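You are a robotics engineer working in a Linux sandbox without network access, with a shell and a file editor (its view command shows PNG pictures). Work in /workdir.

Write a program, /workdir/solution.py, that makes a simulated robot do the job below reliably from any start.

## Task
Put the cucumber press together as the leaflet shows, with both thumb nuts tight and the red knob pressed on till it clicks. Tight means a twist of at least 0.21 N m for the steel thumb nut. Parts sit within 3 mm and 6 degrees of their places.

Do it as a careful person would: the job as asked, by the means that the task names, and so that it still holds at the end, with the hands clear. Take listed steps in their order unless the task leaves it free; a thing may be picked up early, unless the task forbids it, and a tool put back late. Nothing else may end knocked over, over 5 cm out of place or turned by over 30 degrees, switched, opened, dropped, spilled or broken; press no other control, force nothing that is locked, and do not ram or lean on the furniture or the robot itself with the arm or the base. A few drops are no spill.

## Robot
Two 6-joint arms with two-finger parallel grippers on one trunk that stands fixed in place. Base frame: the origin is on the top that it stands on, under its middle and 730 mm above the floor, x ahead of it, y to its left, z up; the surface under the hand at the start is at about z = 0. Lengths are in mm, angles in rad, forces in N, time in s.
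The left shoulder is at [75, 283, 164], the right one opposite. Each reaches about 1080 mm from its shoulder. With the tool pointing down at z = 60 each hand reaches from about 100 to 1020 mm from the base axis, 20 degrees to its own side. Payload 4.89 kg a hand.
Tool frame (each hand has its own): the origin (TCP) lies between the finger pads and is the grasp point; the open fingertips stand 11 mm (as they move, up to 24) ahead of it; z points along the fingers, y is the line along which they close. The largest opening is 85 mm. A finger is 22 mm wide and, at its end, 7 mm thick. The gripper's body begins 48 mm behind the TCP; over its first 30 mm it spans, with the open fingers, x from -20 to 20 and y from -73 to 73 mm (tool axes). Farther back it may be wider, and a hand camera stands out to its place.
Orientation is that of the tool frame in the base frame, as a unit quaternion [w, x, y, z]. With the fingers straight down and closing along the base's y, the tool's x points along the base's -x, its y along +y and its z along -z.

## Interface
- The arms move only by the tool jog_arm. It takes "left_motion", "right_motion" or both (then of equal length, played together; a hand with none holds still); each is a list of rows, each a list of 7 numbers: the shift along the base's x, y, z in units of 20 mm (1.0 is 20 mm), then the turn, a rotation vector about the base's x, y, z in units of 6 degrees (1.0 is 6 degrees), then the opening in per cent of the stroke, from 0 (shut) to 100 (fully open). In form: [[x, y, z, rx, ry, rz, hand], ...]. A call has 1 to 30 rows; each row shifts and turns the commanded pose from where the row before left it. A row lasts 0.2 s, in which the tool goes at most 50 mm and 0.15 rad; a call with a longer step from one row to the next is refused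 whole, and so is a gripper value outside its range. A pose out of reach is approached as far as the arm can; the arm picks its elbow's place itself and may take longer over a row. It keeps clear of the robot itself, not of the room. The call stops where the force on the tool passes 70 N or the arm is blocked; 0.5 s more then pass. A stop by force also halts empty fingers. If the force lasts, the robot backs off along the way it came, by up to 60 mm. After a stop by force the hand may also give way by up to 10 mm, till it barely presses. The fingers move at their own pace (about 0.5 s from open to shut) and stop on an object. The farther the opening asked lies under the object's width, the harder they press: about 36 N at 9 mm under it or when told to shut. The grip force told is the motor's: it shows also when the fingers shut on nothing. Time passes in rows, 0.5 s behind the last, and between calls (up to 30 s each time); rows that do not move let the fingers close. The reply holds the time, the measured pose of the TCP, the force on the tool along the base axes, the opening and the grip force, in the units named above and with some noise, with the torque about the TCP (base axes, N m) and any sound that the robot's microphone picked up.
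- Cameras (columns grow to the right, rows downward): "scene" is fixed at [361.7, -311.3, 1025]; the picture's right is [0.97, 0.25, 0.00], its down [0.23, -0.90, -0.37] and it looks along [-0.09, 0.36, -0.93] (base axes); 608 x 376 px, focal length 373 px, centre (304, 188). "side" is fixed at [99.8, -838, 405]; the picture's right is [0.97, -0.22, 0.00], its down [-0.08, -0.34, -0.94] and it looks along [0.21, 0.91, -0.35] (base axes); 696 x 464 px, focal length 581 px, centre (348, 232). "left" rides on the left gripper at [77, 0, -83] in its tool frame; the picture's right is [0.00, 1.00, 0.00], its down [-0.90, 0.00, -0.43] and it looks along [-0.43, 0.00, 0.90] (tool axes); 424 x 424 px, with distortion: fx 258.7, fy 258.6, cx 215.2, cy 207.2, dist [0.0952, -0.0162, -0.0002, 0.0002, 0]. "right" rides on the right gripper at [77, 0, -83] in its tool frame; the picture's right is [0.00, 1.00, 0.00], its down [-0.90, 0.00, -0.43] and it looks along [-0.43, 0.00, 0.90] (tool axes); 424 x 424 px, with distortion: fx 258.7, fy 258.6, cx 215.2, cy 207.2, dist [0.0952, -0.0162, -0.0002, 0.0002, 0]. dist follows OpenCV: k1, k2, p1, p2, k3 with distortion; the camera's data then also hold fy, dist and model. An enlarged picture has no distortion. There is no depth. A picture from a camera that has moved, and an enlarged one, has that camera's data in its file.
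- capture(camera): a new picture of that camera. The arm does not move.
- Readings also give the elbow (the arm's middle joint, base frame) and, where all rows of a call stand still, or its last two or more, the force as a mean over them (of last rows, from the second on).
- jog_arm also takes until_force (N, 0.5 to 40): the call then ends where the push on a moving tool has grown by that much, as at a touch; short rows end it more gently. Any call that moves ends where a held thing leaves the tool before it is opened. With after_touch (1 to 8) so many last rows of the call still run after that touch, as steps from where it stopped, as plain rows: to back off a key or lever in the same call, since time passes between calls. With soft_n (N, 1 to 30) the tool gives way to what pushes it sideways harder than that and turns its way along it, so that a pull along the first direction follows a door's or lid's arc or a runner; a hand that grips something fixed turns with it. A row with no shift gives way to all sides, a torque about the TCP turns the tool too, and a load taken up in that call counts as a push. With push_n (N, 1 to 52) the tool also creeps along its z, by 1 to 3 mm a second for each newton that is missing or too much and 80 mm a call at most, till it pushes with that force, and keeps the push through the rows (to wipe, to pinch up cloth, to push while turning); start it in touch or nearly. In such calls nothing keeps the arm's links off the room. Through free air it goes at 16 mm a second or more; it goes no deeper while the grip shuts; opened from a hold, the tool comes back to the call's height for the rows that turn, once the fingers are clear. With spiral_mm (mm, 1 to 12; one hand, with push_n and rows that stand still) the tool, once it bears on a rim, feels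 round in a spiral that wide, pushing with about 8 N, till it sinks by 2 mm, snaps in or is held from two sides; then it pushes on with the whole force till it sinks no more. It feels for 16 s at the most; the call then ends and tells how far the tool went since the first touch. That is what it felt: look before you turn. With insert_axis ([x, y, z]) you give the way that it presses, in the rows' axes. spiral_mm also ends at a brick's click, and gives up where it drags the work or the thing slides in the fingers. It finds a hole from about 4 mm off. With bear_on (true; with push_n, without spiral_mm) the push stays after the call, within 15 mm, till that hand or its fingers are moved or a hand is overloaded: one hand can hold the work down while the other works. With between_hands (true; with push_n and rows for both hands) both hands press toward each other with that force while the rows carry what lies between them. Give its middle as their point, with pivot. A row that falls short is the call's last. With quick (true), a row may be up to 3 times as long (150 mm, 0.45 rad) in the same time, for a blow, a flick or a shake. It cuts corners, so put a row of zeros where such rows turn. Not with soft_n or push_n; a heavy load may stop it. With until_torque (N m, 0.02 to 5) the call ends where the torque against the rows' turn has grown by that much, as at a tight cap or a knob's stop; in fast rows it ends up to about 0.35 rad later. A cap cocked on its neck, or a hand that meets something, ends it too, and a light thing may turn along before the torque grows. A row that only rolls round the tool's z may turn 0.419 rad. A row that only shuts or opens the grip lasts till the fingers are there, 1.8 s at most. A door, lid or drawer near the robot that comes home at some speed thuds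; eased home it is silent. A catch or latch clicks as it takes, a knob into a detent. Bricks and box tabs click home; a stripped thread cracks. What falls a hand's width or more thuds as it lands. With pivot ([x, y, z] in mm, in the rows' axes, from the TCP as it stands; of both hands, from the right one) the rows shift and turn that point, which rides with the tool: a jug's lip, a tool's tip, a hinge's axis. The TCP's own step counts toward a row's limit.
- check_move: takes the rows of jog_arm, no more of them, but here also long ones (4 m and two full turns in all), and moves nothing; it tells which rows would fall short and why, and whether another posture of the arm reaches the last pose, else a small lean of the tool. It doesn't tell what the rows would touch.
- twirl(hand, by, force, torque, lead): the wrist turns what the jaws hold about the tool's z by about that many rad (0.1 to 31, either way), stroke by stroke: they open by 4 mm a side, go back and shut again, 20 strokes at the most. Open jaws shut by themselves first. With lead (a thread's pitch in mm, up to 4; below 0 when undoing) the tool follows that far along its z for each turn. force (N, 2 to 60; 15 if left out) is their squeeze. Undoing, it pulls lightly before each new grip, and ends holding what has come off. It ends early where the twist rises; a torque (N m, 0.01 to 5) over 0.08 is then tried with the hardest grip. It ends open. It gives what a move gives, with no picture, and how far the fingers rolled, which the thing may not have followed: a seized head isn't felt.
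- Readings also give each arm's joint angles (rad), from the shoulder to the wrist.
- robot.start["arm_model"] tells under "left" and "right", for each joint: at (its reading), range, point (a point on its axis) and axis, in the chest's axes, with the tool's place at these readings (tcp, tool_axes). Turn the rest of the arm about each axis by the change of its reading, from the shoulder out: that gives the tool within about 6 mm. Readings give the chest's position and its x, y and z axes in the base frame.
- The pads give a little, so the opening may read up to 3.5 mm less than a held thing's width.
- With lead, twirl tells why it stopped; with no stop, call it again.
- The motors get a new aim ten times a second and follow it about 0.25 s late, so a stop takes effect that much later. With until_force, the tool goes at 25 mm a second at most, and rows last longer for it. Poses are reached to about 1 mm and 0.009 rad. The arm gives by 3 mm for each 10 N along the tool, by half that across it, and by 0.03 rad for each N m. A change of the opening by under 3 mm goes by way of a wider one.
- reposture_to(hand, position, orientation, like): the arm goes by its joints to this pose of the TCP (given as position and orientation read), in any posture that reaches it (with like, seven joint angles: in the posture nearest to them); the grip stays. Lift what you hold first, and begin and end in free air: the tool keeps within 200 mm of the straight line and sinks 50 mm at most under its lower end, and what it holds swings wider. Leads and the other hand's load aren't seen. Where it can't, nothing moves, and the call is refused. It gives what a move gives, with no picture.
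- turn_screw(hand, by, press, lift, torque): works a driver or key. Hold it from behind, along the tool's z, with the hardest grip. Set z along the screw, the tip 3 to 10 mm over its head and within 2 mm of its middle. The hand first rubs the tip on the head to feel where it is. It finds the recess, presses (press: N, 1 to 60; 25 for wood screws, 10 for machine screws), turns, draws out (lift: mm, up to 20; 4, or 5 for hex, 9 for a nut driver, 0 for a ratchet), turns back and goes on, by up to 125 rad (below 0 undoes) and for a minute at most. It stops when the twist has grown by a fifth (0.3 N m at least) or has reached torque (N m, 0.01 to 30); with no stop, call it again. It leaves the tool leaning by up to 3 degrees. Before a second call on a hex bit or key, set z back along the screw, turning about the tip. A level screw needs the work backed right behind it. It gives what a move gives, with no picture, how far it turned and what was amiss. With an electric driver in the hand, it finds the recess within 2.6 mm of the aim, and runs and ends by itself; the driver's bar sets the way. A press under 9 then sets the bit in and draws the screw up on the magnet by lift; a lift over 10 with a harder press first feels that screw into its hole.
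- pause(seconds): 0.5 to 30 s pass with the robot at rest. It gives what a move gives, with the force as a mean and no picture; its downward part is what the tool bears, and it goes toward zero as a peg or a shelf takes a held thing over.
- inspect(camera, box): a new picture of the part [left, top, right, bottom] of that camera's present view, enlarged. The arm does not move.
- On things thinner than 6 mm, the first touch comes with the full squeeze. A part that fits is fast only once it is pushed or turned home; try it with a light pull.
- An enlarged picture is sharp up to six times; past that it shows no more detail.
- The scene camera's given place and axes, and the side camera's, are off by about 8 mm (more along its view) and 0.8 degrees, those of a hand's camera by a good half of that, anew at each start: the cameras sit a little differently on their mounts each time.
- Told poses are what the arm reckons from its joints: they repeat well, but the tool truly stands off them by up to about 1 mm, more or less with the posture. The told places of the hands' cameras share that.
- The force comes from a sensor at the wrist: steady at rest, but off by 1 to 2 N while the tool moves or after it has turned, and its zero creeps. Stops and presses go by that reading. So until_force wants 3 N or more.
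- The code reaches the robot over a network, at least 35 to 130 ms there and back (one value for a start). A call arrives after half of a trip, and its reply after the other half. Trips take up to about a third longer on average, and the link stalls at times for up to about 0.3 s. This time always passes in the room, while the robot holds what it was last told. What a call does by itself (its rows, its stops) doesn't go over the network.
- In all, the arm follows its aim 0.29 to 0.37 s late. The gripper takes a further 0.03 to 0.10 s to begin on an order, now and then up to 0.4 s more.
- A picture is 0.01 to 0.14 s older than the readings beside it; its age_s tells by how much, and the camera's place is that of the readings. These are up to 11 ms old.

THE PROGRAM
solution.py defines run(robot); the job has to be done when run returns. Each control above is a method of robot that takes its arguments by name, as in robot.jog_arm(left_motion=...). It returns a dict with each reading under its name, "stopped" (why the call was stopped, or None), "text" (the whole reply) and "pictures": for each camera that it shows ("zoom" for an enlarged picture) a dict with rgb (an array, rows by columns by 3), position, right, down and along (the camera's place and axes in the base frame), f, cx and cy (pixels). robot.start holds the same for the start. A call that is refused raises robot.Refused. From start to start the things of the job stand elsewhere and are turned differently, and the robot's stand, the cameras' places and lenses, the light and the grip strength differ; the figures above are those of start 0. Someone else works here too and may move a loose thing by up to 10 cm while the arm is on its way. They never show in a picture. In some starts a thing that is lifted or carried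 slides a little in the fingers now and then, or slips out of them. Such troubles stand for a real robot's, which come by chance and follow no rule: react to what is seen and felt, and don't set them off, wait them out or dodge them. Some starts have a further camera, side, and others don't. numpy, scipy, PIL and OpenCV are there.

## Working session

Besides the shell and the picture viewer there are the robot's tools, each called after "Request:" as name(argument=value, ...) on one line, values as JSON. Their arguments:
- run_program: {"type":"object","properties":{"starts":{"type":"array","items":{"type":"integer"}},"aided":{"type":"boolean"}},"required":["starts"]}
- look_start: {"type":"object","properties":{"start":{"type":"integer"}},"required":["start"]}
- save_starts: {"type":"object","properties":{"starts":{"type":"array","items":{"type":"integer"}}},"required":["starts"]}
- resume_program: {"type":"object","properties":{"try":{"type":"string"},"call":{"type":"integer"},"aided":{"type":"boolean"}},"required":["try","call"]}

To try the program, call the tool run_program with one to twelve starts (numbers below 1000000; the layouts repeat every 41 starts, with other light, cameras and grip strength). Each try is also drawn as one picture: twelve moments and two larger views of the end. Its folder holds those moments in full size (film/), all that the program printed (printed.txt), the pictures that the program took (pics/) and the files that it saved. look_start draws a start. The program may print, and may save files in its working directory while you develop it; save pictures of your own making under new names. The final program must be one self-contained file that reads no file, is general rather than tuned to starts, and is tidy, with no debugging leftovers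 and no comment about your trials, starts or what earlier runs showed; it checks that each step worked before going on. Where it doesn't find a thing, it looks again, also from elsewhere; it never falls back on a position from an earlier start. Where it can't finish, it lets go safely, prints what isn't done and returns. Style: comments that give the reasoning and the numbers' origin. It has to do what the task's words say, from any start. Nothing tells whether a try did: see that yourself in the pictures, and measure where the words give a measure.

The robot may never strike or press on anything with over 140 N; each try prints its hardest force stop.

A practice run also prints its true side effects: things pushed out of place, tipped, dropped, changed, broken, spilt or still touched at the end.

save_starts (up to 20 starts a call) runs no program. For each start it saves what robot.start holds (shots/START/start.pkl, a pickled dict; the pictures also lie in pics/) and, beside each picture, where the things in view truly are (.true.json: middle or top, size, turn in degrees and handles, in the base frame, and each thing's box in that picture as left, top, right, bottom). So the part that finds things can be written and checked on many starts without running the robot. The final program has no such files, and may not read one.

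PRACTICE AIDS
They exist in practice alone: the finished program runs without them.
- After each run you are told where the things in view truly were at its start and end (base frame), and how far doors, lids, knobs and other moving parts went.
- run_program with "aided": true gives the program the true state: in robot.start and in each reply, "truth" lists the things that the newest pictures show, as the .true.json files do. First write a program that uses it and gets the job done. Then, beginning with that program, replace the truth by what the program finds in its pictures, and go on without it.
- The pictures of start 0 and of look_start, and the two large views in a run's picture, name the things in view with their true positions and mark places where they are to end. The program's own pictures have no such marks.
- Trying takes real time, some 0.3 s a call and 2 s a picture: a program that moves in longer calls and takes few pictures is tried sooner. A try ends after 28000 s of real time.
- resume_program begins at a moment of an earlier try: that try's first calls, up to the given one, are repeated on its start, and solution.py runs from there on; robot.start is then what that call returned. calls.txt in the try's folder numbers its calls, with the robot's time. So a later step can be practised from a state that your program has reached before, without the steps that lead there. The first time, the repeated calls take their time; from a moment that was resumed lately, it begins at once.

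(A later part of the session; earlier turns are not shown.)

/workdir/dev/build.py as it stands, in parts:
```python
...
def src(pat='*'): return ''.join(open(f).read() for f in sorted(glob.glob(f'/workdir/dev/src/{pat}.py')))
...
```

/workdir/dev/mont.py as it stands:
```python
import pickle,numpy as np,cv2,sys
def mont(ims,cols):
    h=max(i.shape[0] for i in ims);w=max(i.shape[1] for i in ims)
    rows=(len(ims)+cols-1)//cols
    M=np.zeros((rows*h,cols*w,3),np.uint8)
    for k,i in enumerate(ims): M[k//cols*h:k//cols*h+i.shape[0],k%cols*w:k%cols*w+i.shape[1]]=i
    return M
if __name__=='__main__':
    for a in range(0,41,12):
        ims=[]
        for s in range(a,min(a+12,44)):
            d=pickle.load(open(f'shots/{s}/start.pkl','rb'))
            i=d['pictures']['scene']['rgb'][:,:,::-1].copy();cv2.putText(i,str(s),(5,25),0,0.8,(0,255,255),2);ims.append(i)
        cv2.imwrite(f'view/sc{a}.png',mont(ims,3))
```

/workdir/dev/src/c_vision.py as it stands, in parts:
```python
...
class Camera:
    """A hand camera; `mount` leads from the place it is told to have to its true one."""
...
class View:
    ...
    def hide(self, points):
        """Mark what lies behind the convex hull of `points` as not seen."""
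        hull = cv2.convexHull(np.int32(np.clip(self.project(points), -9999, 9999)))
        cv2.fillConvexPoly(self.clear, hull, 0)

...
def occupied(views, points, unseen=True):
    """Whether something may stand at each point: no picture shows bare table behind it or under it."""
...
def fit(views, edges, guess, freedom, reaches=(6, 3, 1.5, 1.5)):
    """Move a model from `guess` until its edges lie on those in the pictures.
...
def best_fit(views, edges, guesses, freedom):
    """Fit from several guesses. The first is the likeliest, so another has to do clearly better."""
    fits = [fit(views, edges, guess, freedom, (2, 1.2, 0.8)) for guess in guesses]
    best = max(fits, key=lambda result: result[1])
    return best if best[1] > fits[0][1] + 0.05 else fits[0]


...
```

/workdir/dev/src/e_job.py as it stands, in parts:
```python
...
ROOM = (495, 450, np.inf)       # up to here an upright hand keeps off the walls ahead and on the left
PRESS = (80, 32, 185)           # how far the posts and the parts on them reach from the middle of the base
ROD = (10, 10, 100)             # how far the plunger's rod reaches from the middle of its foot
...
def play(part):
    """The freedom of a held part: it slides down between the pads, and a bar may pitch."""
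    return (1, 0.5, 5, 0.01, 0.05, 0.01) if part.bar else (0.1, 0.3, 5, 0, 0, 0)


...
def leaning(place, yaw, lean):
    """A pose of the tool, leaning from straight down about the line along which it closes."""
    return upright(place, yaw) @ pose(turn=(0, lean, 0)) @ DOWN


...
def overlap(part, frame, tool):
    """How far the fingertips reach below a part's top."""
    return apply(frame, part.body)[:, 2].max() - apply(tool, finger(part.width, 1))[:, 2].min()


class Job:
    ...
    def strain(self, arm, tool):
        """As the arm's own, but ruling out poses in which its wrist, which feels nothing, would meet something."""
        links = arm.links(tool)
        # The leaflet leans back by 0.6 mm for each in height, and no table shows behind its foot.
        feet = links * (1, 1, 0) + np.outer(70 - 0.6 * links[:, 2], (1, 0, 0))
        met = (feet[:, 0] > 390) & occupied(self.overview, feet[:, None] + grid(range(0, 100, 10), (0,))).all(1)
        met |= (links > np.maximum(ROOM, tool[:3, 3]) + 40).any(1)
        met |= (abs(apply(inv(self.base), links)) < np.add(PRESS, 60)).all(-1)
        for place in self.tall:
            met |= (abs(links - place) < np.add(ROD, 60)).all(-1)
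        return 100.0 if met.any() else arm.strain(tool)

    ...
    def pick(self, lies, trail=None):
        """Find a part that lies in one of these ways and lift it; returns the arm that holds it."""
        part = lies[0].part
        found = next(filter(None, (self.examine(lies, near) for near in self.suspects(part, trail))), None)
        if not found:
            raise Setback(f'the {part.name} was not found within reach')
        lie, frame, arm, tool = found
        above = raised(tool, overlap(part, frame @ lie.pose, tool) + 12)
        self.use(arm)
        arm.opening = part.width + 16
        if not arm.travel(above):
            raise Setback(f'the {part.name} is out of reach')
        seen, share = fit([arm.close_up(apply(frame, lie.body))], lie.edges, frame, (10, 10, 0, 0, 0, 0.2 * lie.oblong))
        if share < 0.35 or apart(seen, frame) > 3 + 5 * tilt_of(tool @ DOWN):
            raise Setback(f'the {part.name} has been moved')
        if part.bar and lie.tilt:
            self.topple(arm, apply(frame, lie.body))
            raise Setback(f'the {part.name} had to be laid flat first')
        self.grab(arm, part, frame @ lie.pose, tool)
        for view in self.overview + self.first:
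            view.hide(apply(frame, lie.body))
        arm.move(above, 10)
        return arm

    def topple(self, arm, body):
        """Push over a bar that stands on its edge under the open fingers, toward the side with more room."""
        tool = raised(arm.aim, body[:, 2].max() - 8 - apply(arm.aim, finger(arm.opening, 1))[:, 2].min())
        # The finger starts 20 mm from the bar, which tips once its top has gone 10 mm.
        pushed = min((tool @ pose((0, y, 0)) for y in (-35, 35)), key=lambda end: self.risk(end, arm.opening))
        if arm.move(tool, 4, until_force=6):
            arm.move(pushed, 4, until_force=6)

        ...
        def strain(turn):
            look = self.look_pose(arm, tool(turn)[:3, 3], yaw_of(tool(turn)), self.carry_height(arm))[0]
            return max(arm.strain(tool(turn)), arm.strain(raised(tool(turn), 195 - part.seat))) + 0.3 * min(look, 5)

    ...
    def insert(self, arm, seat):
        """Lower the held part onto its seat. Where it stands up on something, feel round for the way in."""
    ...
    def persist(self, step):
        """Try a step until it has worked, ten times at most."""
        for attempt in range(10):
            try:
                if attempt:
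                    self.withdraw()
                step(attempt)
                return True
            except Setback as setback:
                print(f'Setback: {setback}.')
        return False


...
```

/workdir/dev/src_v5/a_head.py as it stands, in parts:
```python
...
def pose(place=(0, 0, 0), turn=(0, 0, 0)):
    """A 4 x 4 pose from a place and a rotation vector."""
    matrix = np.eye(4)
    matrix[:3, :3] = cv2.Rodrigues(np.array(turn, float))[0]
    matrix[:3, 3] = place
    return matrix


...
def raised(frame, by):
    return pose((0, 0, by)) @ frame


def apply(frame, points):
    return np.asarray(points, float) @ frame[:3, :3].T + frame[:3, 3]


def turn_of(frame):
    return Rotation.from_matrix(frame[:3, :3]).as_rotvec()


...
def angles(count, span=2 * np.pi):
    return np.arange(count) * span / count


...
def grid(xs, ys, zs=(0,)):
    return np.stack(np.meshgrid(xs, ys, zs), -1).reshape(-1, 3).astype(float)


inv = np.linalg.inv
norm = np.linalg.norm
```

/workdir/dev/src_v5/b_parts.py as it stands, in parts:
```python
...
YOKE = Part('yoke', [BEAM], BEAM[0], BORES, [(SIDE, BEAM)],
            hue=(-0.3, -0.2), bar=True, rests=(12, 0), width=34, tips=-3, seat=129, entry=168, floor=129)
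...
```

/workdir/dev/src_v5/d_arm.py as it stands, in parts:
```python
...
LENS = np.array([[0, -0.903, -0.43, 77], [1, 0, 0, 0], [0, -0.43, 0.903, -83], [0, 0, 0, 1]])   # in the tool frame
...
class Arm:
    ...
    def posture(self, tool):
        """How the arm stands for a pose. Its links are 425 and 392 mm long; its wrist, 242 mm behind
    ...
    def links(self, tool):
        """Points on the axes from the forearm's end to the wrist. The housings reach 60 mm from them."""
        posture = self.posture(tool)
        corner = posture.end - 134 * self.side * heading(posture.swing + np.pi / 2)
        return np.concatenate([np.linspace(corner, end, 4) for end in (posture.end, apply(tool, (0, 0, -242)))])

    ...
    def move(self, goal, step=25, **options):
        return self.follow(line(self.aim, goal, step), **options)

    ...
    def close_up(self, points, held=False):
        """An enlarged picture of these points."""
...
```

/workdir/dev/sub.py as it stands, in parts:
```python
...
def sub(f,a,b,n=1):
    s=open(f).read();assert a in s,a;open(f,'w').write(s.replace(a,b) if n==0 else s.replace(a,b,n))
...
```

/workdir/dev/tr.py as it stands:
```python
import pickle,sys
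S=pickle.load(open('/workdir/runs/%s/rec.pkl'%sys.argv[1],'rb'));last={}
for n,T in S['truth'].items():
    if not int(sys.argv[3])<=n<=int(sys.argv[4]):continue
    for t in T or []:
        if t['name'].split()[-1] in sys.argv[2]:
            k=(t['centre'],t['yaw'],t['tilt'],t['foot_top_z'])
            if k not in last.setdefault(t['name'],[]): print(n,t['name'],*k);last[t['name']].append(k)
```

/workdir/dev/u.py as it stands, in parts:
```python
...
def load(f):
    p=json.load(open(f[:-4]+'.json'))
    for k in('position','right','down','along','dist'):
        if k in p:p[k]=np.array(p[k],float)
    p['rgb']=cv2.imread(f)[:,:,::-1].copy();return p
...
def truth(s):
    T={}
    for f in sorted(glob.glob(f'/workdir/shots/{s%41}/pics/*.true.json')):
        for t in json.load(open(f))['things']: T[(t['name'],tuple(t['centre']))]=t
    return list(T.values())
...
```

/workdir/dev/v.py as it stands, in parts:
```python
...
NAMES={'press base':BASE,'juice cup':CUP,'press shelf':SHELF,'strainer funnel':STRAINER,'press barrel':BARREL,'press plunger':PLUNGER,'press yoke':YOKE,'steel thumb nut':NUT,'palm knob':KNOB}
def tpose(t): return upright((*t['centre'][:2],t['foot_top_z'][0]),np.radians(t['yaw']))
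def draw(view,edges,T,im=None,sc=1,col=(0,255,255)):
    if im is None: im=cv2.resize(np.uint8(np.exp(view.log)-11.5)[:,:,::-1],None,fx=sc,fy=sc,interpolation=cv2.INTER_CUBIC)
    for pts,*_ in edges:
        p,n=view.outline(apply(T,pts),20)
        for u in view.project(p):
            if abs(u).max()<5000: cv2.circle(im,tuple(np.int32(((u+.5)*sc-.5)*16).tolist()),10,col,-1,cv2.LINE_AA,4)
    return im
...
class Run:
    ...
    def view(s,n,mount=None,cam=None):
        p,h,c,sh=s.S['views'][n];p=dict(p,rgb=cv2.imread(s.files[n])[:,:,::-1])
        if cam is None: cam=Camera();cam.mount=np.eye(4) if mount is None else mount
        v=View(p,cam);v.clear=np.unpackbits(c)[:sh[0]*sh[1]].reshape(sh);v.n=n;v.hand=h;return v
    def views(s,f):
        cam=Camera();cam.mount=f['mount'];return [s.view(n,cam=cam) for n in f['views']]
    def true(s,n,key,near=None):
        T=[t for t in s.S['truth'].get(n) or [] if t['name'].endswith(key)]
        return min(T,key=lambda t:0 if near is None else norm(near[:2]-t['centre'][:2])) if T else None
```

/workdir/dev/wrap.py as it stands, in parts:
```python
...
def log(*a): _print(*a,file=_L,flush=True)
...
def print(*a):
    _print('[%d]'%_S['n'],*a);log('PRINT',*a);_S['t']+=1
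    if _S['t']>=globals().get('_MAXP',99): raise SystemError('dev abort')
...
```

View /tmp/m.png

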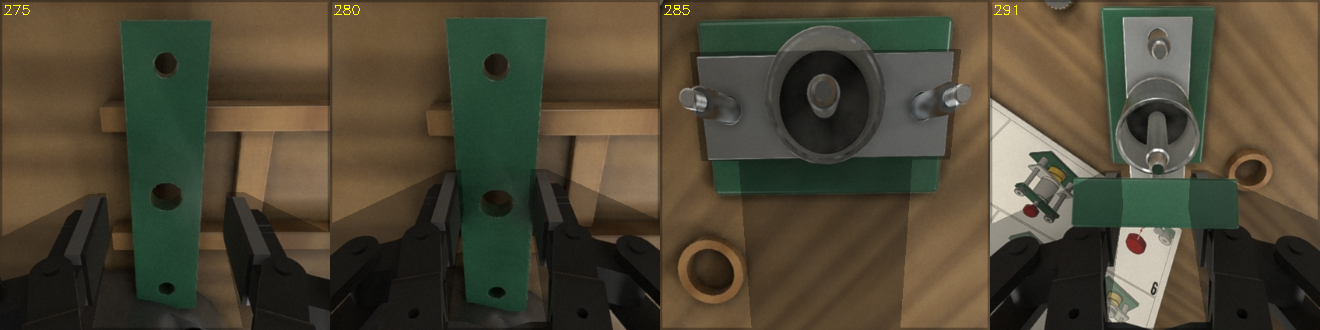

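```bash
cd /workdir && dev/L 030_start59 600 830 190 | grep -v "^.*check r\|FIT find_base\|FIT seated\|withdraw<persist n\|travel<survey\|look_over<seated\|open_to\|SEARCH\|FIT pick\|FIT grab" | cut -c1-190
```

```text
603 729s l travel<pick<persist n10 [219.1,-439.8,52.1] F [-0.7,-3.7,-3.5] M [0.61,-0.08,0.03] w 46.5 0.1 
 GRASP thumb nut left lean 0.00 roll -2.43
605 731s l move<grab<grab<pick n5 [218.8,-439.9,32.3] F [0.3,0.0,0.3] M [0.0,0.03,0.0] w 46.5 0.1 
606 733s l move<grab<grab<pick n3 [219.0,-439.8,27.8] F [-0.3,0.1,-0.2] M [-0.02,-0.04,-0.01] w 46.5 0.0 
610 736s l move<pick<persist n3 [219.0,-439.9,52.1] F [-0.1,0.4,-1.6] M [-0.06,-0.01,-0.02] w 29.2 38.2 
613 739s l travel<look_over<find_base n30 [221.9,-405.6,222.9] F [-0.7,0.2,-0.6] M [-0.01,-0.1,-0.04] w 0.0 29.0 heard: thud 9 the held thing left the tool; the commanded pose is now the mea
PRINT Setback: the thumb nut slipped out of the hand.
617 check l can_follow<way<travel<park<use left hand would fall short: row 6,7,8,9,10,11,12,13,14,15,16,17,18,19,20,21,22,23 (row 6: the arm would meet the other arm; short by 16.0 mm and 0.
619 750s l travel<park<use<survey n30 [118.9,128.3,693.6] F [0.5,2.0,1.2] M [-0.34,0.06,-0.02] w 10.0 0.2 
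620 751s l travel<park<use<survey n1 [119.0,128.1,693.5] F [0.6,2.0,1.4] M [-0.32,0.06,-0.02] w 10.0 0.1 
634 772s r travel<look_over<find_base n14 [255.4,-74.4,294.3] F [-1.1,-0.5,-1.2] M [0.07,-0.17,-0.02] w 84.8 0.1 
 NEW [array([ 156.,-556.]),array([ 291.,-554.]),array([ 365.,-553.]),array([ 225.,-384.]),array([ 12.,-308.]),array([ 580.,-329.]),array([342.,-86.])]
643 785s r travel<park<use<locate n17 [119.5,-129.9,693.6] F [0.2,0.0,-1.1] M [-0.01,0.0,-0.01] w 84.8 0.1 
645 791s l travel<look_over<locate n22 [350.0,-344.9,295.4] F [0.2,2.5,1.3] M [-0.39,0.02,-0.01] w 85.2 0.1 
648 796s l travel<look_over<locate n18 [291.5,-347.8,295.4] F [1.7,5.4,4.9] M [-0.9,0.21,-0.05] w 85.2 0.0 
 RECOG thumb nut [649,646] [ 225. -384.] tilt 180 q0.95 [ 225.6 -386.1 7.6] TRUE steel thumb nut [225.0,-385.0,8.0] tilt 180
653 808s l travel<pick<persist n30 [235.4,-383.4,226.7] F [-0.6,0.7,0.3] M [-0.03,-0.06,0.12] w 46.5 0.1 
654 810s l travel<pick<persist n8 [234.3,-384.3,51.9] F [-1.0,0.9,-0.2] M [-0.06,-0.08,0.13] w 46.5 0.0 
 GRASP thumb nut left lean -0.72 roll -1.88
656 812s l move<grab<grab<pick n6 [234.3,-384.4,31.3] F [-0.1,0.1,-0.1] M [-0.03,0.02,0.01] w 46.5 0.0 
657 814s l move<grab<grab<pick n3 [234.5,-384.6,26.0] F [0.0,-0.2,0.1] M [0.03,-0.03,-0.01] w 46.5 0.1 
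661 818s l move<pick<persist n3 [234.6,-384.2,52.6] F [0.1,-0.2,-1.2] M [0.02,0.05,-0.02] w 29.2 37.9 
PRINT Setback: the thumb nut has to be stood up and gripped anew.
668 838s l move<let_go<set_down<withdraw n4 [361.3,192.8,64.4] F [-0.2,0.0,-1.0] M [0.09,-0.08,-0.02] w 42.5 0.1 
674 846s l travel<park<use<survey n17 [119.9,128.2,693.4] F [-0.2,1.4,0.6] M [-0.18,-0.03,0.02] w 42.5 0.0 
688 867s r travel<look_over<find_base n14 [251.8,-73.3,294.1] F [-1.3,-1.3,-1.2] M [0.19,-0.2,-0.01] w 84.8 0.0 
 NEW [array([ 542.,-410.]),array([ 20.,-375.]),array([ 580.,-328.]),array([ 164.,-132.]),array([376.,209.])]
697 879s r travel<look_over<locate n9 [376.5,125.7,294.6] F [-0.7,-1.5,-1.7] M [0.2,-0.14,0.0] w 84.8 0.1 
700 882s r travel<look_over<locate n8 [376.6,286.4,295.0] F [-1.0,-1.3,-1.0] M [0.17,-0.18,0.0] w 84.8 0.0 
 RECOG thumb nut [701,698] [376. 209.] tilt 90 q0.53 [376.4 204.7 16.4] TRUE steel thumb nut [376.0,205.0,15.0] tilt 90
705 892s r travel<park<use<locate n20 [119.5,-130.3,693.7] F [0.1,-0.5,-1.1] M [0.07,0.0,-0.02] w 84.8 0.0 
707 897s l travel<look_over<locate n18 [472.5,112.5,295.2] F [-1.1,-0.2,-0.5] M [0.07,-0.13,0.06] w 84.8 0.3 
710 900s l travel<look_over<locate n7 [335.8,137.3,294.6] F [-0.2,-0.3,-0.7] M [0.1,-0.03,0.05] w 84.8 0.1 
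 RECOG thumb nut [711,708] [376. 204.] tilt 90 q0.63 [377.8 203.1 15.6] TRUE steel thumb nut [376.0,205.0,15.0] tilt 90
715 910s l travel<pick<persist n11 [381.6,210.2,68.8] F [-0.8,0.1,-0.3] M [0.07,-0.08,0.12] w 46.0 0.0 
 GRASP thumb nut left lean -0.50 roll -2.13
717 912s l move<grab<grab<pick n10 [381.8,210.2,32.5] F [0.3,-0.2,-0.2] M [0.01,0.04,-0.02] w 46.0 0.0 
718 914s l move<grab<grab<pick n3 [381.7,210.3,27.6] F [-0.3,0.0,0.0] M [0.01,-0.03,0.02] w 46.0 0.1 
722 918s l move<pick<persist n5 [381.6,210.1,68.4] F [-0.2,0.0,-0.6] M [-0.03,-0.01,0.0] w 0.0 30.9 the left forearm leant on something,up to 7 N
PRINT Setback: the thumb nut slipped out of the hand.
729 928s l travel<park<use<survey n18 [119.8,130.0,693.1] F [0.6,1.2,0.7] M [-0.24,0.08,-0.06] w 10.0 0.1 
743 949s r travel<look_over<find_base n14 [252.8,-74.6,293.9] F [-1.3,-1.4,-1.2] M [0.2,-0.2,-0.01] w 84.8 0.0 
 NEW [array([ 166.,-131.]),array([392.,231.])]
752 961s r travel<look_over<locate n10 [391.2,148.3,295.3] F [-1.0,-1.6,-1.8] M [0.23,-0.18,0.0] w 84.8 0.1 
755 964s r travel<look_over<locate n8 [390.8,308.2,295.1] F [-0.7,-1.4,-1.1] M [0.18,-0.17,0.02] w 84.8 0.0 
 RECOG thumb nut [756,753] [392. 231.] tilt 180 q0.97 [391.4 230.6 9.6] TRUE steel thumb nut [392.0,230.0,8.0] tilt 180
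760 978s r travel<pick<persist n23 [382.9,231.3,55.0] F [0.5,0.8,-0.3] M [-0.04,0.04,-0.03] w 46.0 0.1 
 GRASP thumb nut right lean -0.72 roll -1.12
762 980s r move<grab<grab<pick n6 [382.7,231.1,31.0] F [-0.5,0.0,-0.4] M [0.0,-0.07,0.01] w 46.0 0.0 
763 981s r move<grab<grab<pick n3 [382.9,231.2,26.1] F [0.2,-0.2,0.5] M [0.01,0.07,0.02] w 46.0 0.1 
767 985s r move<pick<persist n3 [383.0,231.2,54.0] F [0.2,0.3,-0.6] M [-0.03,-0.04,-0.07] w 0.0 30.3 
PRINT Setback: the thumb nut slipped out of the hand.
786 1011s r travel<look_over<find_base n14 [252.5,-74.1,294.5] F [-1.4,-1.6,-0.7] M [0.2,-0.23,-0.02] w 85.2 0.0 
 NEW [array([ 154.,-556.]),array([ 290.,-553.]),array([ 366.,-553.]),array([ 12.,-308.]),array([ 579.,-329.]),array([341.,-85.]),array([392.,231.])]
795 1024s r travel<look_over<locate n10 [392.7,147.4,295.2] F [-1.6,-1.8,-0.5] M [0.22,-0.29,-0.03] w 85.2 0.1 
798 1027s r travel<look_over<locate n8 [392.5,307.1,294.7] F [-1.4,-2.4,-0.1] M [0.3,-0.24,-0.02] w 85.2 0.0 
 RECOG thumb nut [799,796] [392. 231.] tilt 180 q0.99 [392.4 229.7 9.7] TRUE steel thumb nut [393.0,230.0,8.0] tilt 180
803 1039s r travel<pick<persist n23 [384.0,229.9,54.3] F [0.1,0.3,-0.2] M [-0.02,-0.02,-0.03] w 46.0 0.0 
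 GRASP thumb nut right lean -0.72 roll -1.12
805 1041s r move<grab<grab<pick n6 [384.1,229.9,31.9] F [0.2,-0.2,0.5] M [0.02,0.08,0.0] w 46.0 0.1 
806 1043s r move<grab<grab<pick n3 [384.2,230.0,27.2] F [0.4,0.3,-0.2] M [-0.04,0.02,-0.02] w 46.0 0.1 
810 1047s r move<pick<persist n3 [384.5,229.7,55.0] F [0.0,0.4,-1.3] M [-0.05,-0.08,-0.06] w 29.2 37.7 
PRINT Setback: the thumb nut has to be stood up and gripped anew.
818 1065s r move<let_go<set_down<withdraw n4 [297.0,270.3,65.9] F [-0.1,-0.2,0.6] M [0.03,-0.1,-0.04] w 42.5 0.1 
```

```bash
cd /workdir && dev/L 030_start59 715 722 230; dev/L 030_start59 763 767 230;  dev/L 030_start59 812 818 230; dev/L 030_start59 850 915 200 | grep "RECOG\|GRASP\|PRINT\|set_down\|open_to\|move<pick\|left the" | cut -c1-200; python3 dev/tr.py 030_start59 leaflet 600 900 | head; grep -n "^719\|^815\|^814" runs/030_start59/calls.txt | cut -c1-200
```

```text
715 910s l travel<pick<persist n11 [381.6,210.2,68.8] F [-0.8,0.1,-0.3] M [0.07,-0.08,0.12] w 46.0 0.0 
 FIT pick NUT [716] q0.78 [375.7 203.3 0.6] d [0.4 2. 0. ] [0. 0. 1.4] ERR [-0.3 -1.7 -6.4] tilt 90/0.0
 GRASP thumb nut left lean -0.50 roll -2.13
717 912s l move<grab<grab<pick n10 [381.8,210.2,32.5] F [0.3,-0.2,-0.2] M [0.01,0.04,-0.02] w 46.0 0.0 
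718 914s l move<grab<grab<pick n3 [381.7,210.3,27.6] F [-0.3,0.0,0.0] M [0.01,-0.03,0.02] w 46.0 0.1 
719 915s l open_to<grab<grab<pick n1 [381.8,210.2,27.7] F [-0.1,0.0,0.2] M [0.02,0.0,0.0] w 34.0 0.0 the left forearm leant on something,up to 6 N
720 916s l open_to<grab<grab<pick n1 [381.9,210.3,27.8] F [0.1,0.7,0.4] M [-0.05,-0.01,0.0] w 28.8 37.6 the left forearm leant on something,up to 7 N
 FIT grab NUT [721] q0.86 [375.7 197.9 15.7] d [-0. 0.2 2.2] [-0. 0. -0.] ERR [0.4 1. 0.7] tilt 90/89.8
722 918s l move<pick<persist n5 [381.6,210.1,68.4] F [-0.2,0.0,-0.6] M [-0.03,-0.01,0.0] w 0.0 30.9 the left forearm leant on something,up to 7 N
PRINT Setback: the thumb nut slipped out of the hand.
763 981s r move<grab<grab<pick n3 [382.9,231.2,26.1] F [0.2,-0.2,0.5] M [0.01,0.07,0.02] w 46.0 0.1 
764 983s r open_to<grab<grab<pick n1 [382.9,231.3,26.0] F [0.2,0.3,0.5] M [-0.04,0.07,-0.03] w 34.0 0.0 
765 984s r open_to<grab<grab<pick n1 [382.9,231.4,26.0] F [-0.4,0.7,0.3] M [0.01,-0.04,-0.03] w 29.2 37.4 
 FIT grab NUT [766] q0.28 [391.4 231.3 17.1] d [ 0. -0. 0.5] [0. 0. 0.] ERR [-0.6 0.3 1.1] tilt 180/179.6
767 985s r move<pick<persist n3 [383.0,231.2,54.0] F [0.2,0.3,-0.6] M [-0.03,-0.04,-0.07] w 0.0 30.3 
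PRINT Setback: the thumb nut slipped out of the hand.
812 check r can_follow<way<set_down<withdraw<persist right hand would fall short: row 29,30 (row 29: the arm would meet the other arm; short by 11.0 mm and 0.0 rad; no clear posture reaches the last pose from here; it does with th
815 1056s r travel<set_down<withdraw<persist n28 [297.4,270.1,59.1] F [2.6,-0.4,0.1] M [-0.02,0.18,-0.08] w 29.2 38.2 the right forearm leant on something,up to 32 N
816 1062s r move<set_down<withdraw<persist n27 [297.3,270.5,25.1] F [-0.3,0.2,2.0] M [0.01,-0.01,0.0] w 29.2 37.8 27 TOUCH
817 1063s r open_to<let_go<set_down<withdraw<persist n1 [297.3,270.5,25.1] F [-0.1,0.2,0.4] M [-0.01,-0.06,0.02] w 42.5 0.1 
818 1065s r move<let_go<set_down<withdraw n4 [297.0,270.3,65.9] F [-0.1,-0.2,0.6] M [0.03,-0.1,-0.04] w 42.5 0.1 
 GRASP thumb nut right lean -0.50 roll -1.23
857 1119s r open_to<grab<grab<pick n1 [270.1,270.0,27.7] F [-0.5,-0.7,0.2] M [0.1,-0.05,0.02] w 34.0 0.0 
858 1120s r open_to<grab<grab<pick n1 [270.0,270.0,27.7] F [-0.5,0.0,0.2] M [0.01,-0.04,-0.03] w 28.8 38.0 
860 1122s r move<pick<persist n4 [270.1,269.5,67.4] F [-0.2,-0.9,-1.2] M [0.12,-0.07,0.03] w 28.8 37.4 
PRINT Setback: the thumb nut has to be stood up and gripped anew.
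863 1131s r travel<set_down<withdraw<persist n30 [340.9,133.6,111.8] F [0.6,-2.0,-1.2] M [0.05,0.09,-0.11] w 28.8 38.0 
864 1132s r travel<set_down<withdraw<persist n3 [340.1,133.8,55.6] F [0.1,-2.3,-0.3] M [0.18,0.06,-0.06] w 28.8 37.9 
865 1138s r move<set_down<withdraw<persist n26 [340.9,133.5,21.7] F [0.3,-0.2,0.0] M [-0.15,0.01,-0.07] w 28.8 37.9 26 TOUCH
866 1139s r open_to<let_go<set_down<withdraw<persist n1 [340.9,133.5,21.6] F [0.8,0.4,-0.3] M [-0.07,0.05,-0.11] w 42.0 0.0 
867 1141s r move<let_go<set_down<withdraw n3 [340.8,133.3,52.4] F [0.3,0.0,-0.4] M [-0.05,0.02,-0.08] w 42.0 0.0 
 RECOG thumb nut [899,896] [342. 123.] tilt 0 q0.99 [340.8 122.1 9.3] TRUE steel thumb nut [341.0,122.0,8.0] tilt 0
 GRASP thumb nut right lean 0.00 roll 0.70
907 1197s r open_to<grab<grab<pick n1 [341.1,122.4,27.7] F [0.0,-0.1,-0.4] M [0.02,0.0,-0.01] w 34.5 0.1 
908 1198s r open_to<grab<grab<pick n1 [341.1,122.5,27.7] F [-0.5,-0.1,0.2] M [0.01,-0.01,-0.01] w 28.8 37.9 
910 1199s r move<pick<persist n3 [340.9,122.4,53.0] F [0.2,0.1,-1.0] M [-0.02,0.03,-0.02] w 28.0 2.5 
913 1201s r travel<look_over<find_base n15 [341.0,122.4,53.5] F [0.2,0.6,-0.5] M [-0.08,0.02,0.0] w 0.0 27.9 1 the held thing left the tool; the commanded pose is now the measured one
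PRINT Setback: the thumb nut slipped out of the hand.
914 1203s r open_to<withdraw<persist n1 [341.0,122.3,53.0] F [0.3,0.6,-0.8] M [-0.1,0.04,0.0] w 10.0 0.1 
623 cucumber press leaflet [500.0, -128.0, 133.0] -89.0 0 [0.0, 265.0]
825 cucumber press leaflet [512.0, -136.0, 133.0] -93.0 0 [0.0, 265.0]
719:719 915.0 s jog_arm
814:814 1049.6 s check_move
815:815 1056.0 s jog_arm
```

View /workdir/runs/030_start59/film.png

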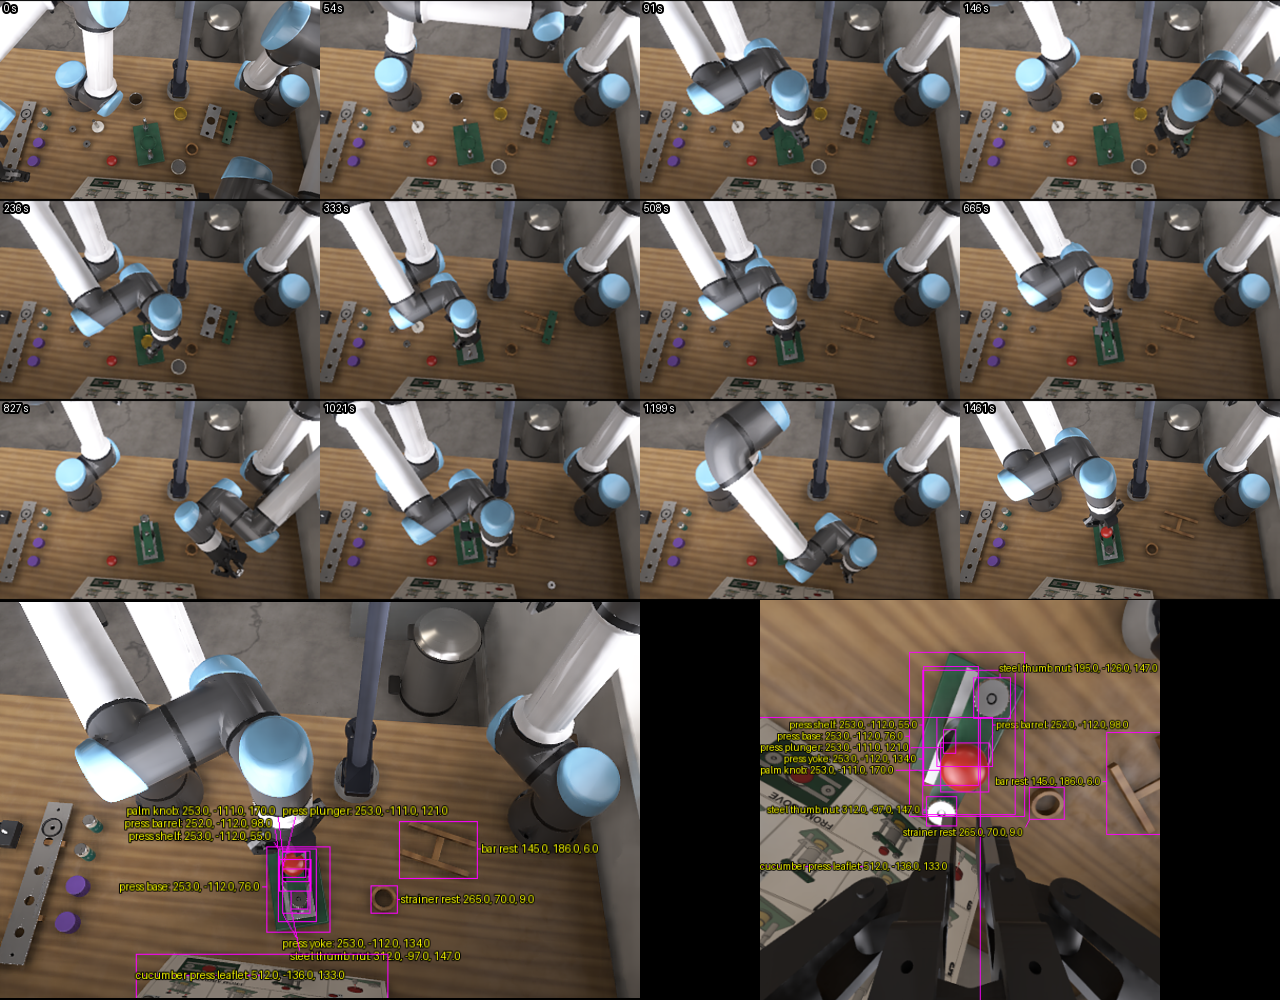

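```bash
cd /workdir/dev && cat build.py && python3 - <<'E'
from v import *
exec(src('[de]_*'))
np.set_printoptions(precision=1,suppress=True,linewidth=200)
class Rb: start=pickle.load(open('/workdir/shots/18/start.pkl','rb'))
J=Job(Rb)
R=Run('030_start59')
tool=R.view(721).told@inv(LENS)
a=J.arms[1]
print(tool[:3],a.posture(tool),a.links(tool),sep='\n')
E
grep "^71[5-9]\|^72[0-2]" ../runs/030_start59/log.txt | grep -o "ey[0-9]*"; python3 - <<'E'
import json,glob
for f in sorted(glob.glob('/workdir/shots/18/pics/*.true.json')):
    d=json.load(open(f))
    for t in (d if isinstance(d,list) else d.get('things',d)):
        if 'foot_top_z' not in t: print(f[-22:],str(t)[:400])
E
```

```text
import glob,sys
def src(pat='*'): return ''.join(open(f).read() for f in sorted(glob.glob(f'/workdir/dev/src/{pat}.py')))
if __name__=='__main__':
    s=src()
    for f in sys.argv[1:]: s+='\n'+open(f).read()
    open('/workdir/solution.py','w').write(s);compile(s,'s','exec');print(s.count('\n'),'lines')
[[  0.4   0.9  -0.2 382.4]
 [  0.8  -0.5  -0.4 209. ]
 [ -0.5   0.   -0.9  28.3]]
Posture(wrist=array([ 374.9, -107.8,    0. ]), swing=np.float64(0.07065745701309567), span=np.float64(289.4075812975079), leftmost=np.float64(438.9713088427259), end=array([329.6, 439. , 267.8]))
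[[339.  305.3 267.8]
 [335.9 349.9 267.8]
 [332.7 394.4 267.8]
 [329.6 439.  267.8]
 [339.  305.3 267.8]
 [371.  307.6 258.8]
 [403.  309.8 249.8]
 [435.  312.1 240.7]]
ey413
ey416
ey416
ey416
ey416
ey413
```

Request:
look_start(start=59)

```text
time: 0.0
left_position: [558.6, 50.8, 333.3]
left_orientation: [0.0, -0.001, 1.0, 0.0]
left_contact_force: [0.0, 0.0, 0.0]
left_moment: [0.0, 0.0, 0.0]
left_width: 85.2
left_grasp_force: 0.1
left_joint angles: [0.421, 0.272, 0.0, 1.295, 1.566, 1.571, 0.421]
left_elbow: [161.0, 366.8, 572.9]
right_position: [451.4, -485.0, 278.3]
right_orientation: [0.001, 0.0, 1.0, 0.0]
right_contact_force: [0.0, 0.0, 0.0]
right_moment: [0.0, 0.0, 0.0]
right_width: 85.2
right_grasp_force: 0.1
right_joint angles: [-0.511, -0.276, 0.0, 1.981, 1.707, 1.569, -0.51]
right_elbow: [-37.0, -357.2, 572.8]
chest position: [0.0, 0.1, 164.1]
chest axes: [[1.0, 0.0004, 0.0], [-0.0004, 1.0, 0.0], [0.0, 0.0, 1.0]]
pictures: runs/031_start59/pics/000_scene.png, runs/031_start59/pics/000_right.png, runs/031_start59/pics/000_left.png, runs/031_start59/pics/000_side.png
```

```bash
cd /workdir && python3 -c "
import cv2,numpy as np
a=cv2.imread('runs/031_start59/pics/000_side.png');b=cv2.imread('runs/031_start59/pics/000_left.png');print(a.shape,b.shape)
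b=cv2.resize(b,(a.shape[0],a.shape[0]))
cv2.imwrite('/tmp/m.png',np.hstack([a,b]))"; ls runs/030_start59/film
```

```text
(464, 696, 3) (424, 424, 3)
00_0s.png
01_54s.png
02_91s.png
03_146s.png
04_236s.png
05_333s.png
06_508s.png
07_665s.png
08_827s.png
09_1021s.png
10_1199s.png
11_1461s.png
```

View /tmp/m.png

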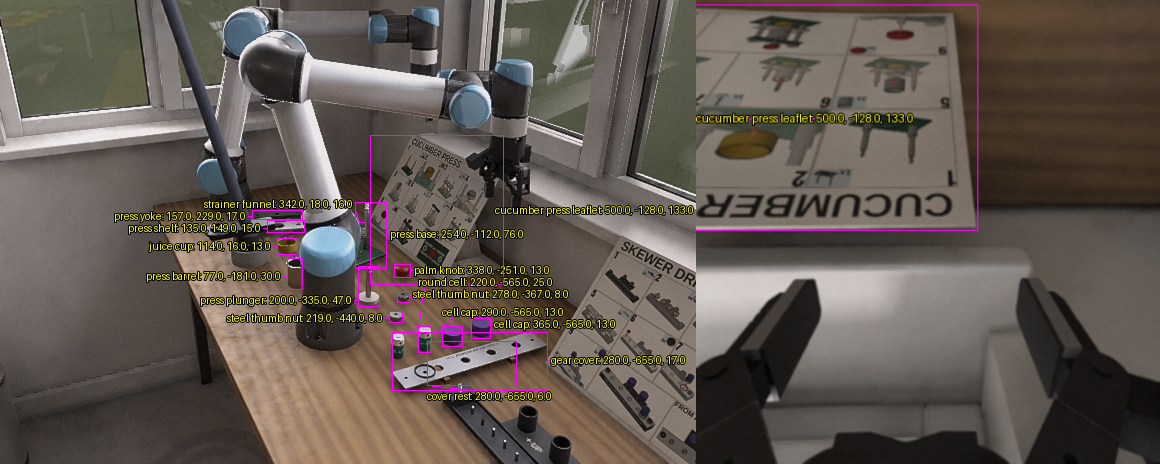

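```bash
cd /workdir && python3 - <<'E'
import sys;sys.path.insert(0,'/workdir/dev')
from sub import *
f='e_job.py'
sub(f,"PRESS = (80, 32, 185) ","SILLS = (535, 420, np.inf)      # and a wrist off their window sills\nPRESS = (80, 32, 185) ")
sub(f,"""        met = (feet[:, 0] > 390) & occupied(self.overview, feet[:, None] + grid(range(0, 100, 10), (0,))).all(1)
        met |= (links > np.maximum(ROOM, tool[:3, 3]) + 40).any(1)
""","""        strips = feet[:, None, None] + [grid(range(0, 100, 10), (y,)) for y in (-60, 0, 60)]
        met = (feet[:, 0] > 390) & occupied(self.overview, strips).all(2).any(1)
        met |= (links > np.maximum(SILLS, tool[:3, 3] + 40)).any(1)
""")
sub(f,"""        for view in self.overview + self.first:
            view.hide(apply(frame, lie.body))
        arm.move(above, 10)
        return arm
""","""        for view in self.overview + self.first:
            view.hide(body)
        # An arm's foot is 65 mm in radius. A part that lies close to one is drawn away as it rises.
        gap = min((point * (1, 1, 0) for either in self.arms for point in body - either.shoulder), key=norm)
        arm.move(pose(gap * max(82 / norm(gap) - 1, 0)) @ above, 10)
        return arm
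""")
sub(f,"""        above = raised(tool, overlap(part, frame @ lie.pose, tool) + 12)
""","""        body, above = apply(frame, lie.body), raised(tool, overlap(part, frame @ lie.pose, tool) + 12)
""")
sub(f,"fit([arm.close_up(apply(frame, lie.body))], lie.edges","fit([arm.close_up(body)], lie.edges")
sub(f,"self.topple(arm, apply(frame, lie.body))","self.topple(arm, body)")
sub(f,'ten times at most."""\n        for attempt in range(10):','fifteen times at most: to stand a fallen part up may take three."""\n        for attempt in range(15):')
E
cd dev; python3 - <<'E'
from v import *
exec(src('[de]_*'))
np.set_printoptions(precision=1,suppress=True,linewidth=200)
class Rb: start=pickle.load(open('/workdir/shots/18/start.pkl','rb'))
J=Job(Rb)
R=Run('030_start59')
ns=[n for n in sorted(R.S['views']) if 768<n<786];print(ns)
f=[f for f in R.fits if f['who']=='find_base'][-1]
cam=Camera();cam.mount=f['mount'];J.overview=[R.view(n,cam=cam) for n in ns];J.base=f['frame']
a=J.arms[0]
for yaw in angles(12):
    t=leaning((297,270.5,25),yaw,0.85);print(round(yaw,2),round(a.strain(t),1),J.strain(a,t)>=100,a.posture(t).end)
# clearance of parts to arm axes
for s in range(41):
    for t in truth(s):
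        if t['name'] in NAMES:
            b=apply(tpose(t),NAMES[t['name']].body)
            for c in ((60,420),(60,-420),(0,0)):
                d=norm(b[:,:2]-c,axis=1).min()
                if d<95: print(s,t['name'],c,round(d))
E
```

```text
[775, 776, 779, 780, 783, 784]
0.0 0.0 True [527.9 122.2 244.4]
0.52 1.6 False [523.  227.  256.7]
1.05 100.0 True [471.8 304.4 259.8]
1.57 100.0 True [391.8 335.  256.9]
2.09 0.2 True [307.3 309.2 244.8]
2.62 0.0 False [242.7 232.6 211.9]
3.14 0.8 False [218.3 142.2 155.3]
3.67 100.0 True [239.   62.5 118.8]
4.19 100.0 True [290.6 -10.2 109.6]
4.71 100.0 True [354.6 -53.5 118.3]
5.24 0.8 False [418.2 -48.6 154.7]
5.76 0.0 True [483.6  17.1 211.4]
6 juice cup (0, 0) 87
13 press base (0, 0) 93
14 press base (0, 0) 62
18 juice cup (0, 0) 87
22 press yoke (60, 420) 66
23 press base (0, 0) 85
23 juice cup (0, 0) 89
36 press base (0, 0) 88
```

```bash
cd /workdir/dev; python3 - <<'E'
from v import *
exec(src('[de]_*'))
np.set_printoptions(precision=1,suppress=True,linewidth=200)
R=Run('030_start63')
ims=[]
for f in [f for f in R.fits if f['who']=='gauge' and f['name']=='YOKE'][:4]:
    V=R.views(f);g=f['guess']
    for mid in (0,5):
      for fr in (play(YOKE),(5,.5,5,.01,.05,.01)):
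        t=time.time()
        G=[g@pose((0,0,mid),(0,p,0))@pose((0,0,-mid)) for p in np.arange(-1.3,1.3,0.03)]
        s,q=best_fit(V,YOKE.close_edges,G,fr)
        print(f['views'],mid,fr[0],round(q,2),np.degrees(turn_of(inv(g)@s)),(inv(g)@s)[:3,3],round(time.time()-t,1))
    ims.append(draw(V[0],YOKE.close_edges,s,sc=330/V[0].log.shape[0]))
cv2.imwrite('/tmp/m.png',np.hstack([cv2.resize(i,(330,330)) for i in ims]))
E
```

```text
[291] 0 1 0.52 [-0.  41.1 -0.1] [-0.4  0.1 -0.5] 3.1
[291] 0 5 0.53 [-0.  41.1 -0.1] [ 0.1  0.1 -1.1] 2.4
[291] 5 1 0.44 [ 0.  39.8  0.1] [-3.4  0.   0.8] 2.2
[291] 5 5 0.94 [-0.  48.4 -0.1] [2.5 0.  7.1] 2.3
[295] 0 1 0.91 [ 0.  48.9  0. ] [ 3.9 -0.   3.2] 2.6
[295] 0 5 0.94 [ 0.1 48.9  0.1] [ 3.3 -0.1  3.9] 2.3
[295] 5 1 0.9 [-0. 49.  0.] [ 1.7 -0.   5.8] 3.0
[295] 5 5 0.94 [ 0.1 49.   0. ] [ 3.  -0.   4.3] 3.4
[297] 0 1 0.84 [ 0. 49.  0.] [ 4.  -0.   3.3] 3.0
[297] 0 5 0.85 [ 0.1 49.1  0.2] [ 3.6 -0.1  3.8] 2.5
[297] 5 1 0.77 [-0.  49.1 -0.1] [1.7 0.1 6. ] 3.3
[297] 5 5 0.85 [ 0.1 49.1  0. ] [ 3.2 -0.   4.2] 3.4
[301] 0 1 0.86 [ 0.2 49.9 -0. ] [ 2.2 -0.   1.8] 4.0
[301] 0 5 0.81 [ 0.1 49.9 -0. ] [0.8 0.  3.5] 3.2
[301] 5 1 0.78 [ 0.  49.9 -0.2] [-0.2  0.1  4.7] 3.2
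[301] 5 5 0.77 [ 0.1 49.9 -0.1] [-0.  -0.   4.5] 3.3
```

```bash
cd /workdir; python3 - <<'E'
import glob,re,collections,numpy as np
Q=collections.defaultdict(list)
for f in sorted(glob.glob('runs/02[89]_*/log.txt')+glob.glob('runs/030_*/log.txt')):
    for l in open(f):
        m=re.match(r'\s+FIT (\w+) (\w+) \[(.*?)\] q([\d.]+)',l)
        if m and m[1] in('gauge','seated','sight','tighten','find_base') and not ('030_start63' in f and m[2]=='YOKE'): Q[m[1],m[2]].append((float(m[4]),f[5:-8],m[3]))
for k,v in sorted(Q.items()):
    v.sort();print(k,len(v),'med',v[len(v)//2][0],[(a,b[:3]+b[9:],c) for a,b,c in v[:3]] if k[0]!='seated' else '')
E
```

```text
('find_base', 'BASE') 848 med 0.97 [(0.24, '02840', '340'), (0.29, '02840', '340'), (0.54, '02840', '334')]
('gauge', 'BARREL') 70 med 0.94 [(0.73, '02964', '254'), (0.84, '02846', '524'), (0.84, '02951', '220')]
('gauge', 'CUP') 70 med 0.95 [(0.87, '03059', '257'), (0.87, '03065', '117'), (0.89, '03058', '137')]
('gauge', 'KNOB') 66 med 1.0 [(0.21, '03065', '883'), (0.32, '03065', '887'), (0.7, '02845', '702')]
('gauge', 'NUT') 234 med 0.97 [(0.43, '02841', '536'), (0.45, '02841', '560'), (0.5, '02841', '566')]
('gauge', 'PLUNGER') 68 med 0.75 [(0.51, '02846', '567'), (0.54, '02946', '286'), (0.55, '02844', '257')]
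('gauge', 'SHELF') 88 med 0.89 [(0.3, '03068', '179'), (0.36, '02842', '144'), (0.36, '02960', '158')]
('gauge', 'STRAINER') 70 med 0.85 [(0.68, '02949', '240'), (0.72, '02952', '186'), (0.72, '03067', '182')]
('gauge', 'YOKE') 136 med 0.94 [(0.72, '02840', '305'), (0.73, '03068', '350'), (0.74, '02847', '310')]
('seated', 'BARREL') 41 med 0.94 
('seated', 'CUP') 37 med 0.98 
('seated', 'KNOB') 35 med 1.0 
('seated', 'NUT') 88 med 0.92 
('seated', 'PIN') 49 med 0.83 
('seated', 'SHELF') 37 med 0.81 
('seated', 'STRAINER') 41 med 0.89 
('seated', 'YOKE') 44 med 0.8 
('sight', 'BARREL') 34 med 0.94 [(0.8, '02962', '289'), (0.8, '03063', '249'), (0.87, '02841', '250')]
('sight', 'PIN') 76 med 0.85 [(0.0, '02846', '770'), (0.0, '02846', '825'), (0.06, '02846', '990')]
('sight', 'SHELF') 35 med 1.0 [(0.98, '03058', '211'), (1.0, '02837', '178'), (1.0, '02838', '174')]
('sight', 'STRAINER') 35 med 0.96 [(0.6, '03067', '212'), (0.66, '02840', '216'), (0.72, '03059', '365')]
('sight', 'STUDS') 182 med 0.95 [(0.0, '02846', '179, 180'), (0.5, '02846', '233, 234'), (0.81, '03066', '331')]
('tighten', 'NUT') 672 med 0.97 [(0.8, '02964', '584, 586'), (0.88, '02946', '606, 608'), (0.88, '03053', '603, 605')]
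```

```bash
cd /workdir/dev; python3 - <<'E'
from v import *
exec(src('[de]_*'))
np.set_printoptions(precision=1,suppress=True,linewidth=200)
ims=[]
for r,n in (('030_start68',179),('028_start42',144),('029_start60',158),('030_start65',883),('030_start65',887)):
    R=Run(r);f=[f for f in R.fits if f['who']=='gauge' and f['views']==[n]][0];V=R.views(f);g=f['guess'];P=globals()[f['name']]
    if P.bar:
        G=[raised(g,d)@pose(turn=(0,p,0)) for p in np.arange(-1.3,1.3,0.04) for d in (-4,0,4)]
        s,q=best_fit(V,P.close_edges,G,play(P));print(r,n,round(q,2),np.degrees(turn_of(inv(g)@s)),(inv(g)@s)[:3,3])
    ims.append(draw(V[0],P.close_edges,f['frame'],sc=380/V[0].log.shape[0]))
cv2.imwrite('/tmp/m.png',np.hstack([cv2.resize(i,(380,380)) for i in ims]))
E
cd ..; dev/L 030_start68 170 182 160; dev/L 030_start65 868 895 160 | grep "FIT\|heard"
```

```text
030_start68 179 0.34 [ -0.  -11.2  -0. ] [-0.3  0.   6.5]
028_start42 144 0.61 [-0. 49.  0.] [-0.1 -0.  -4. ]
029_start60 158 0.41 [ 0.  -8.6 -0.1] [0.1 0.1 5.9]
171 251s r move<insert<place n1 [373.4,33.8,146.9] F [0.1,-0.1,-0.1] M [0.02,0.03,0.01] w 56.0 29.3 
172 253s r move<insert<place n25 [373.7,34.2,141.8] F [0.1,-0.1,0.6] M [0.04,0.0,0.03] w 56.0 28.7 5 TOUCH
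 FIT gauge SHELF [173] q0.91 [373.7 34.2 128.1] d [-0.2 -0.3 0. ] [-0. 0.5 -0. ] ERR [-0.3 0.2 -0.9] tilt 1/0.2
174 256s r move<insert<place n3 [373.5,33.7,146.7] F [0.4,0.2,-1.6] M [-0.03,0.05,-0.02] w 56.0 28.6 
 FIT gauge SHELF [175] q0.89 [373.6 33.9 133. ] d [-0.2 -0.1 -0. ] [-0.1 0.4 -0. ] ERR [-0.4 -0.1 -0. ] tilt 1/0.2
176 258s r move<insert<place n1 [374.4,33.5,146.6] F [-0.3,0.1,-1.8] M [-0.02,-0.04,0.0] w 56.0 28.2 
177 263s r move<insert<place n24 [375.3,33.5,75.0] F [-0.1,-0.2,0.0] M [0.03,-0.02,0.01] w 56.0 28.8 
178 265s r move<insert<place n6 [375.3,33.5,66.7] F [-0.9,0.1,-1.0] M [-0.01,-0.12,-0.01] w 56.0 28.4 
 FIT gauge SHELF [179] q0.30 [375.3 33.8 53.1] d [-0.3 0. 0.2] [-0. 0.3 -0.1] ERR [ 0.3 0.8 -0.9] tilt 1/0.2
180 268s r open_to<let_go<place<persist n1 [375.3,33.5,66.8] F [-0.7,0.3,0.2] M [-0.03,-0.1,0.01] w 67.8 0.0 
181 269s r move<let_go<place n2 [374.7,33.3,89.9] F [0.0,-0.2,-1.5] M [0.04,0.0,-0.03] w 67.8 0.1 
 FIT pick KNOB [869] q1.00 [409.5 -54.7 -0. ] d [0.2 0.1 0. ] [0. 0. 0.] ERR [ 0.5 0.3 -0. ] tilt 0/0.0
 FIT grab KNOB [874] q0.94 [409.4 -54.7 0.3] d [0. 0. 0.] [-0. -0. -0.] ERR [-0.6 0.3 0.3] tilt 0/0.1
 FIT find_base BASE [879] q1.00 [ 292.3 -121.1 0. ] d [ 1.3 -0. 0. ] [ 0. 0. -0.2] ERR [0.3 0.9 0.5] tilt 0/0.0
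 FIT find_base BASE [879] q1.00 [ 292.3 -121.1 0. ] d [ 1.3 -0.1 0. ] [ 0. 0. -0.2] ERR [0.3 0.9 0.5] tilt 0/0.0
 FIT sight PIN [880] q0.82 [ 293.8 -120.1 74.1] d [ 1.3 -1.3 0.1] [0. 0. 0.] ERR [-0.2 0.9 0.1] tilt 0/0.0
 FIT gauge KNOB [883] q0.21 [ 293.9 -119.8 189.5] d [-0. -0. -0.4] [ 0. 0. -0.] ERR [-0.1 0.2 -9.5] tilt 0/0.2
 FIT gauge KNOB [887] q0.32 [ 293.8 -120.4 146.4] d [ 0. 0. -6.9] [ 0. 0. -0.] ERR [ -0.2 0.6 -15.6] tilt 0/0.2
 FIT seated KNOB [892,895] q1.00 [ 293.8 -119.8 158.8] d [ 1.5 -1.3 1.8] [0.2 0. 0. ] ERR [-0.1 1.2 0.8] tilt 0/0.2
```

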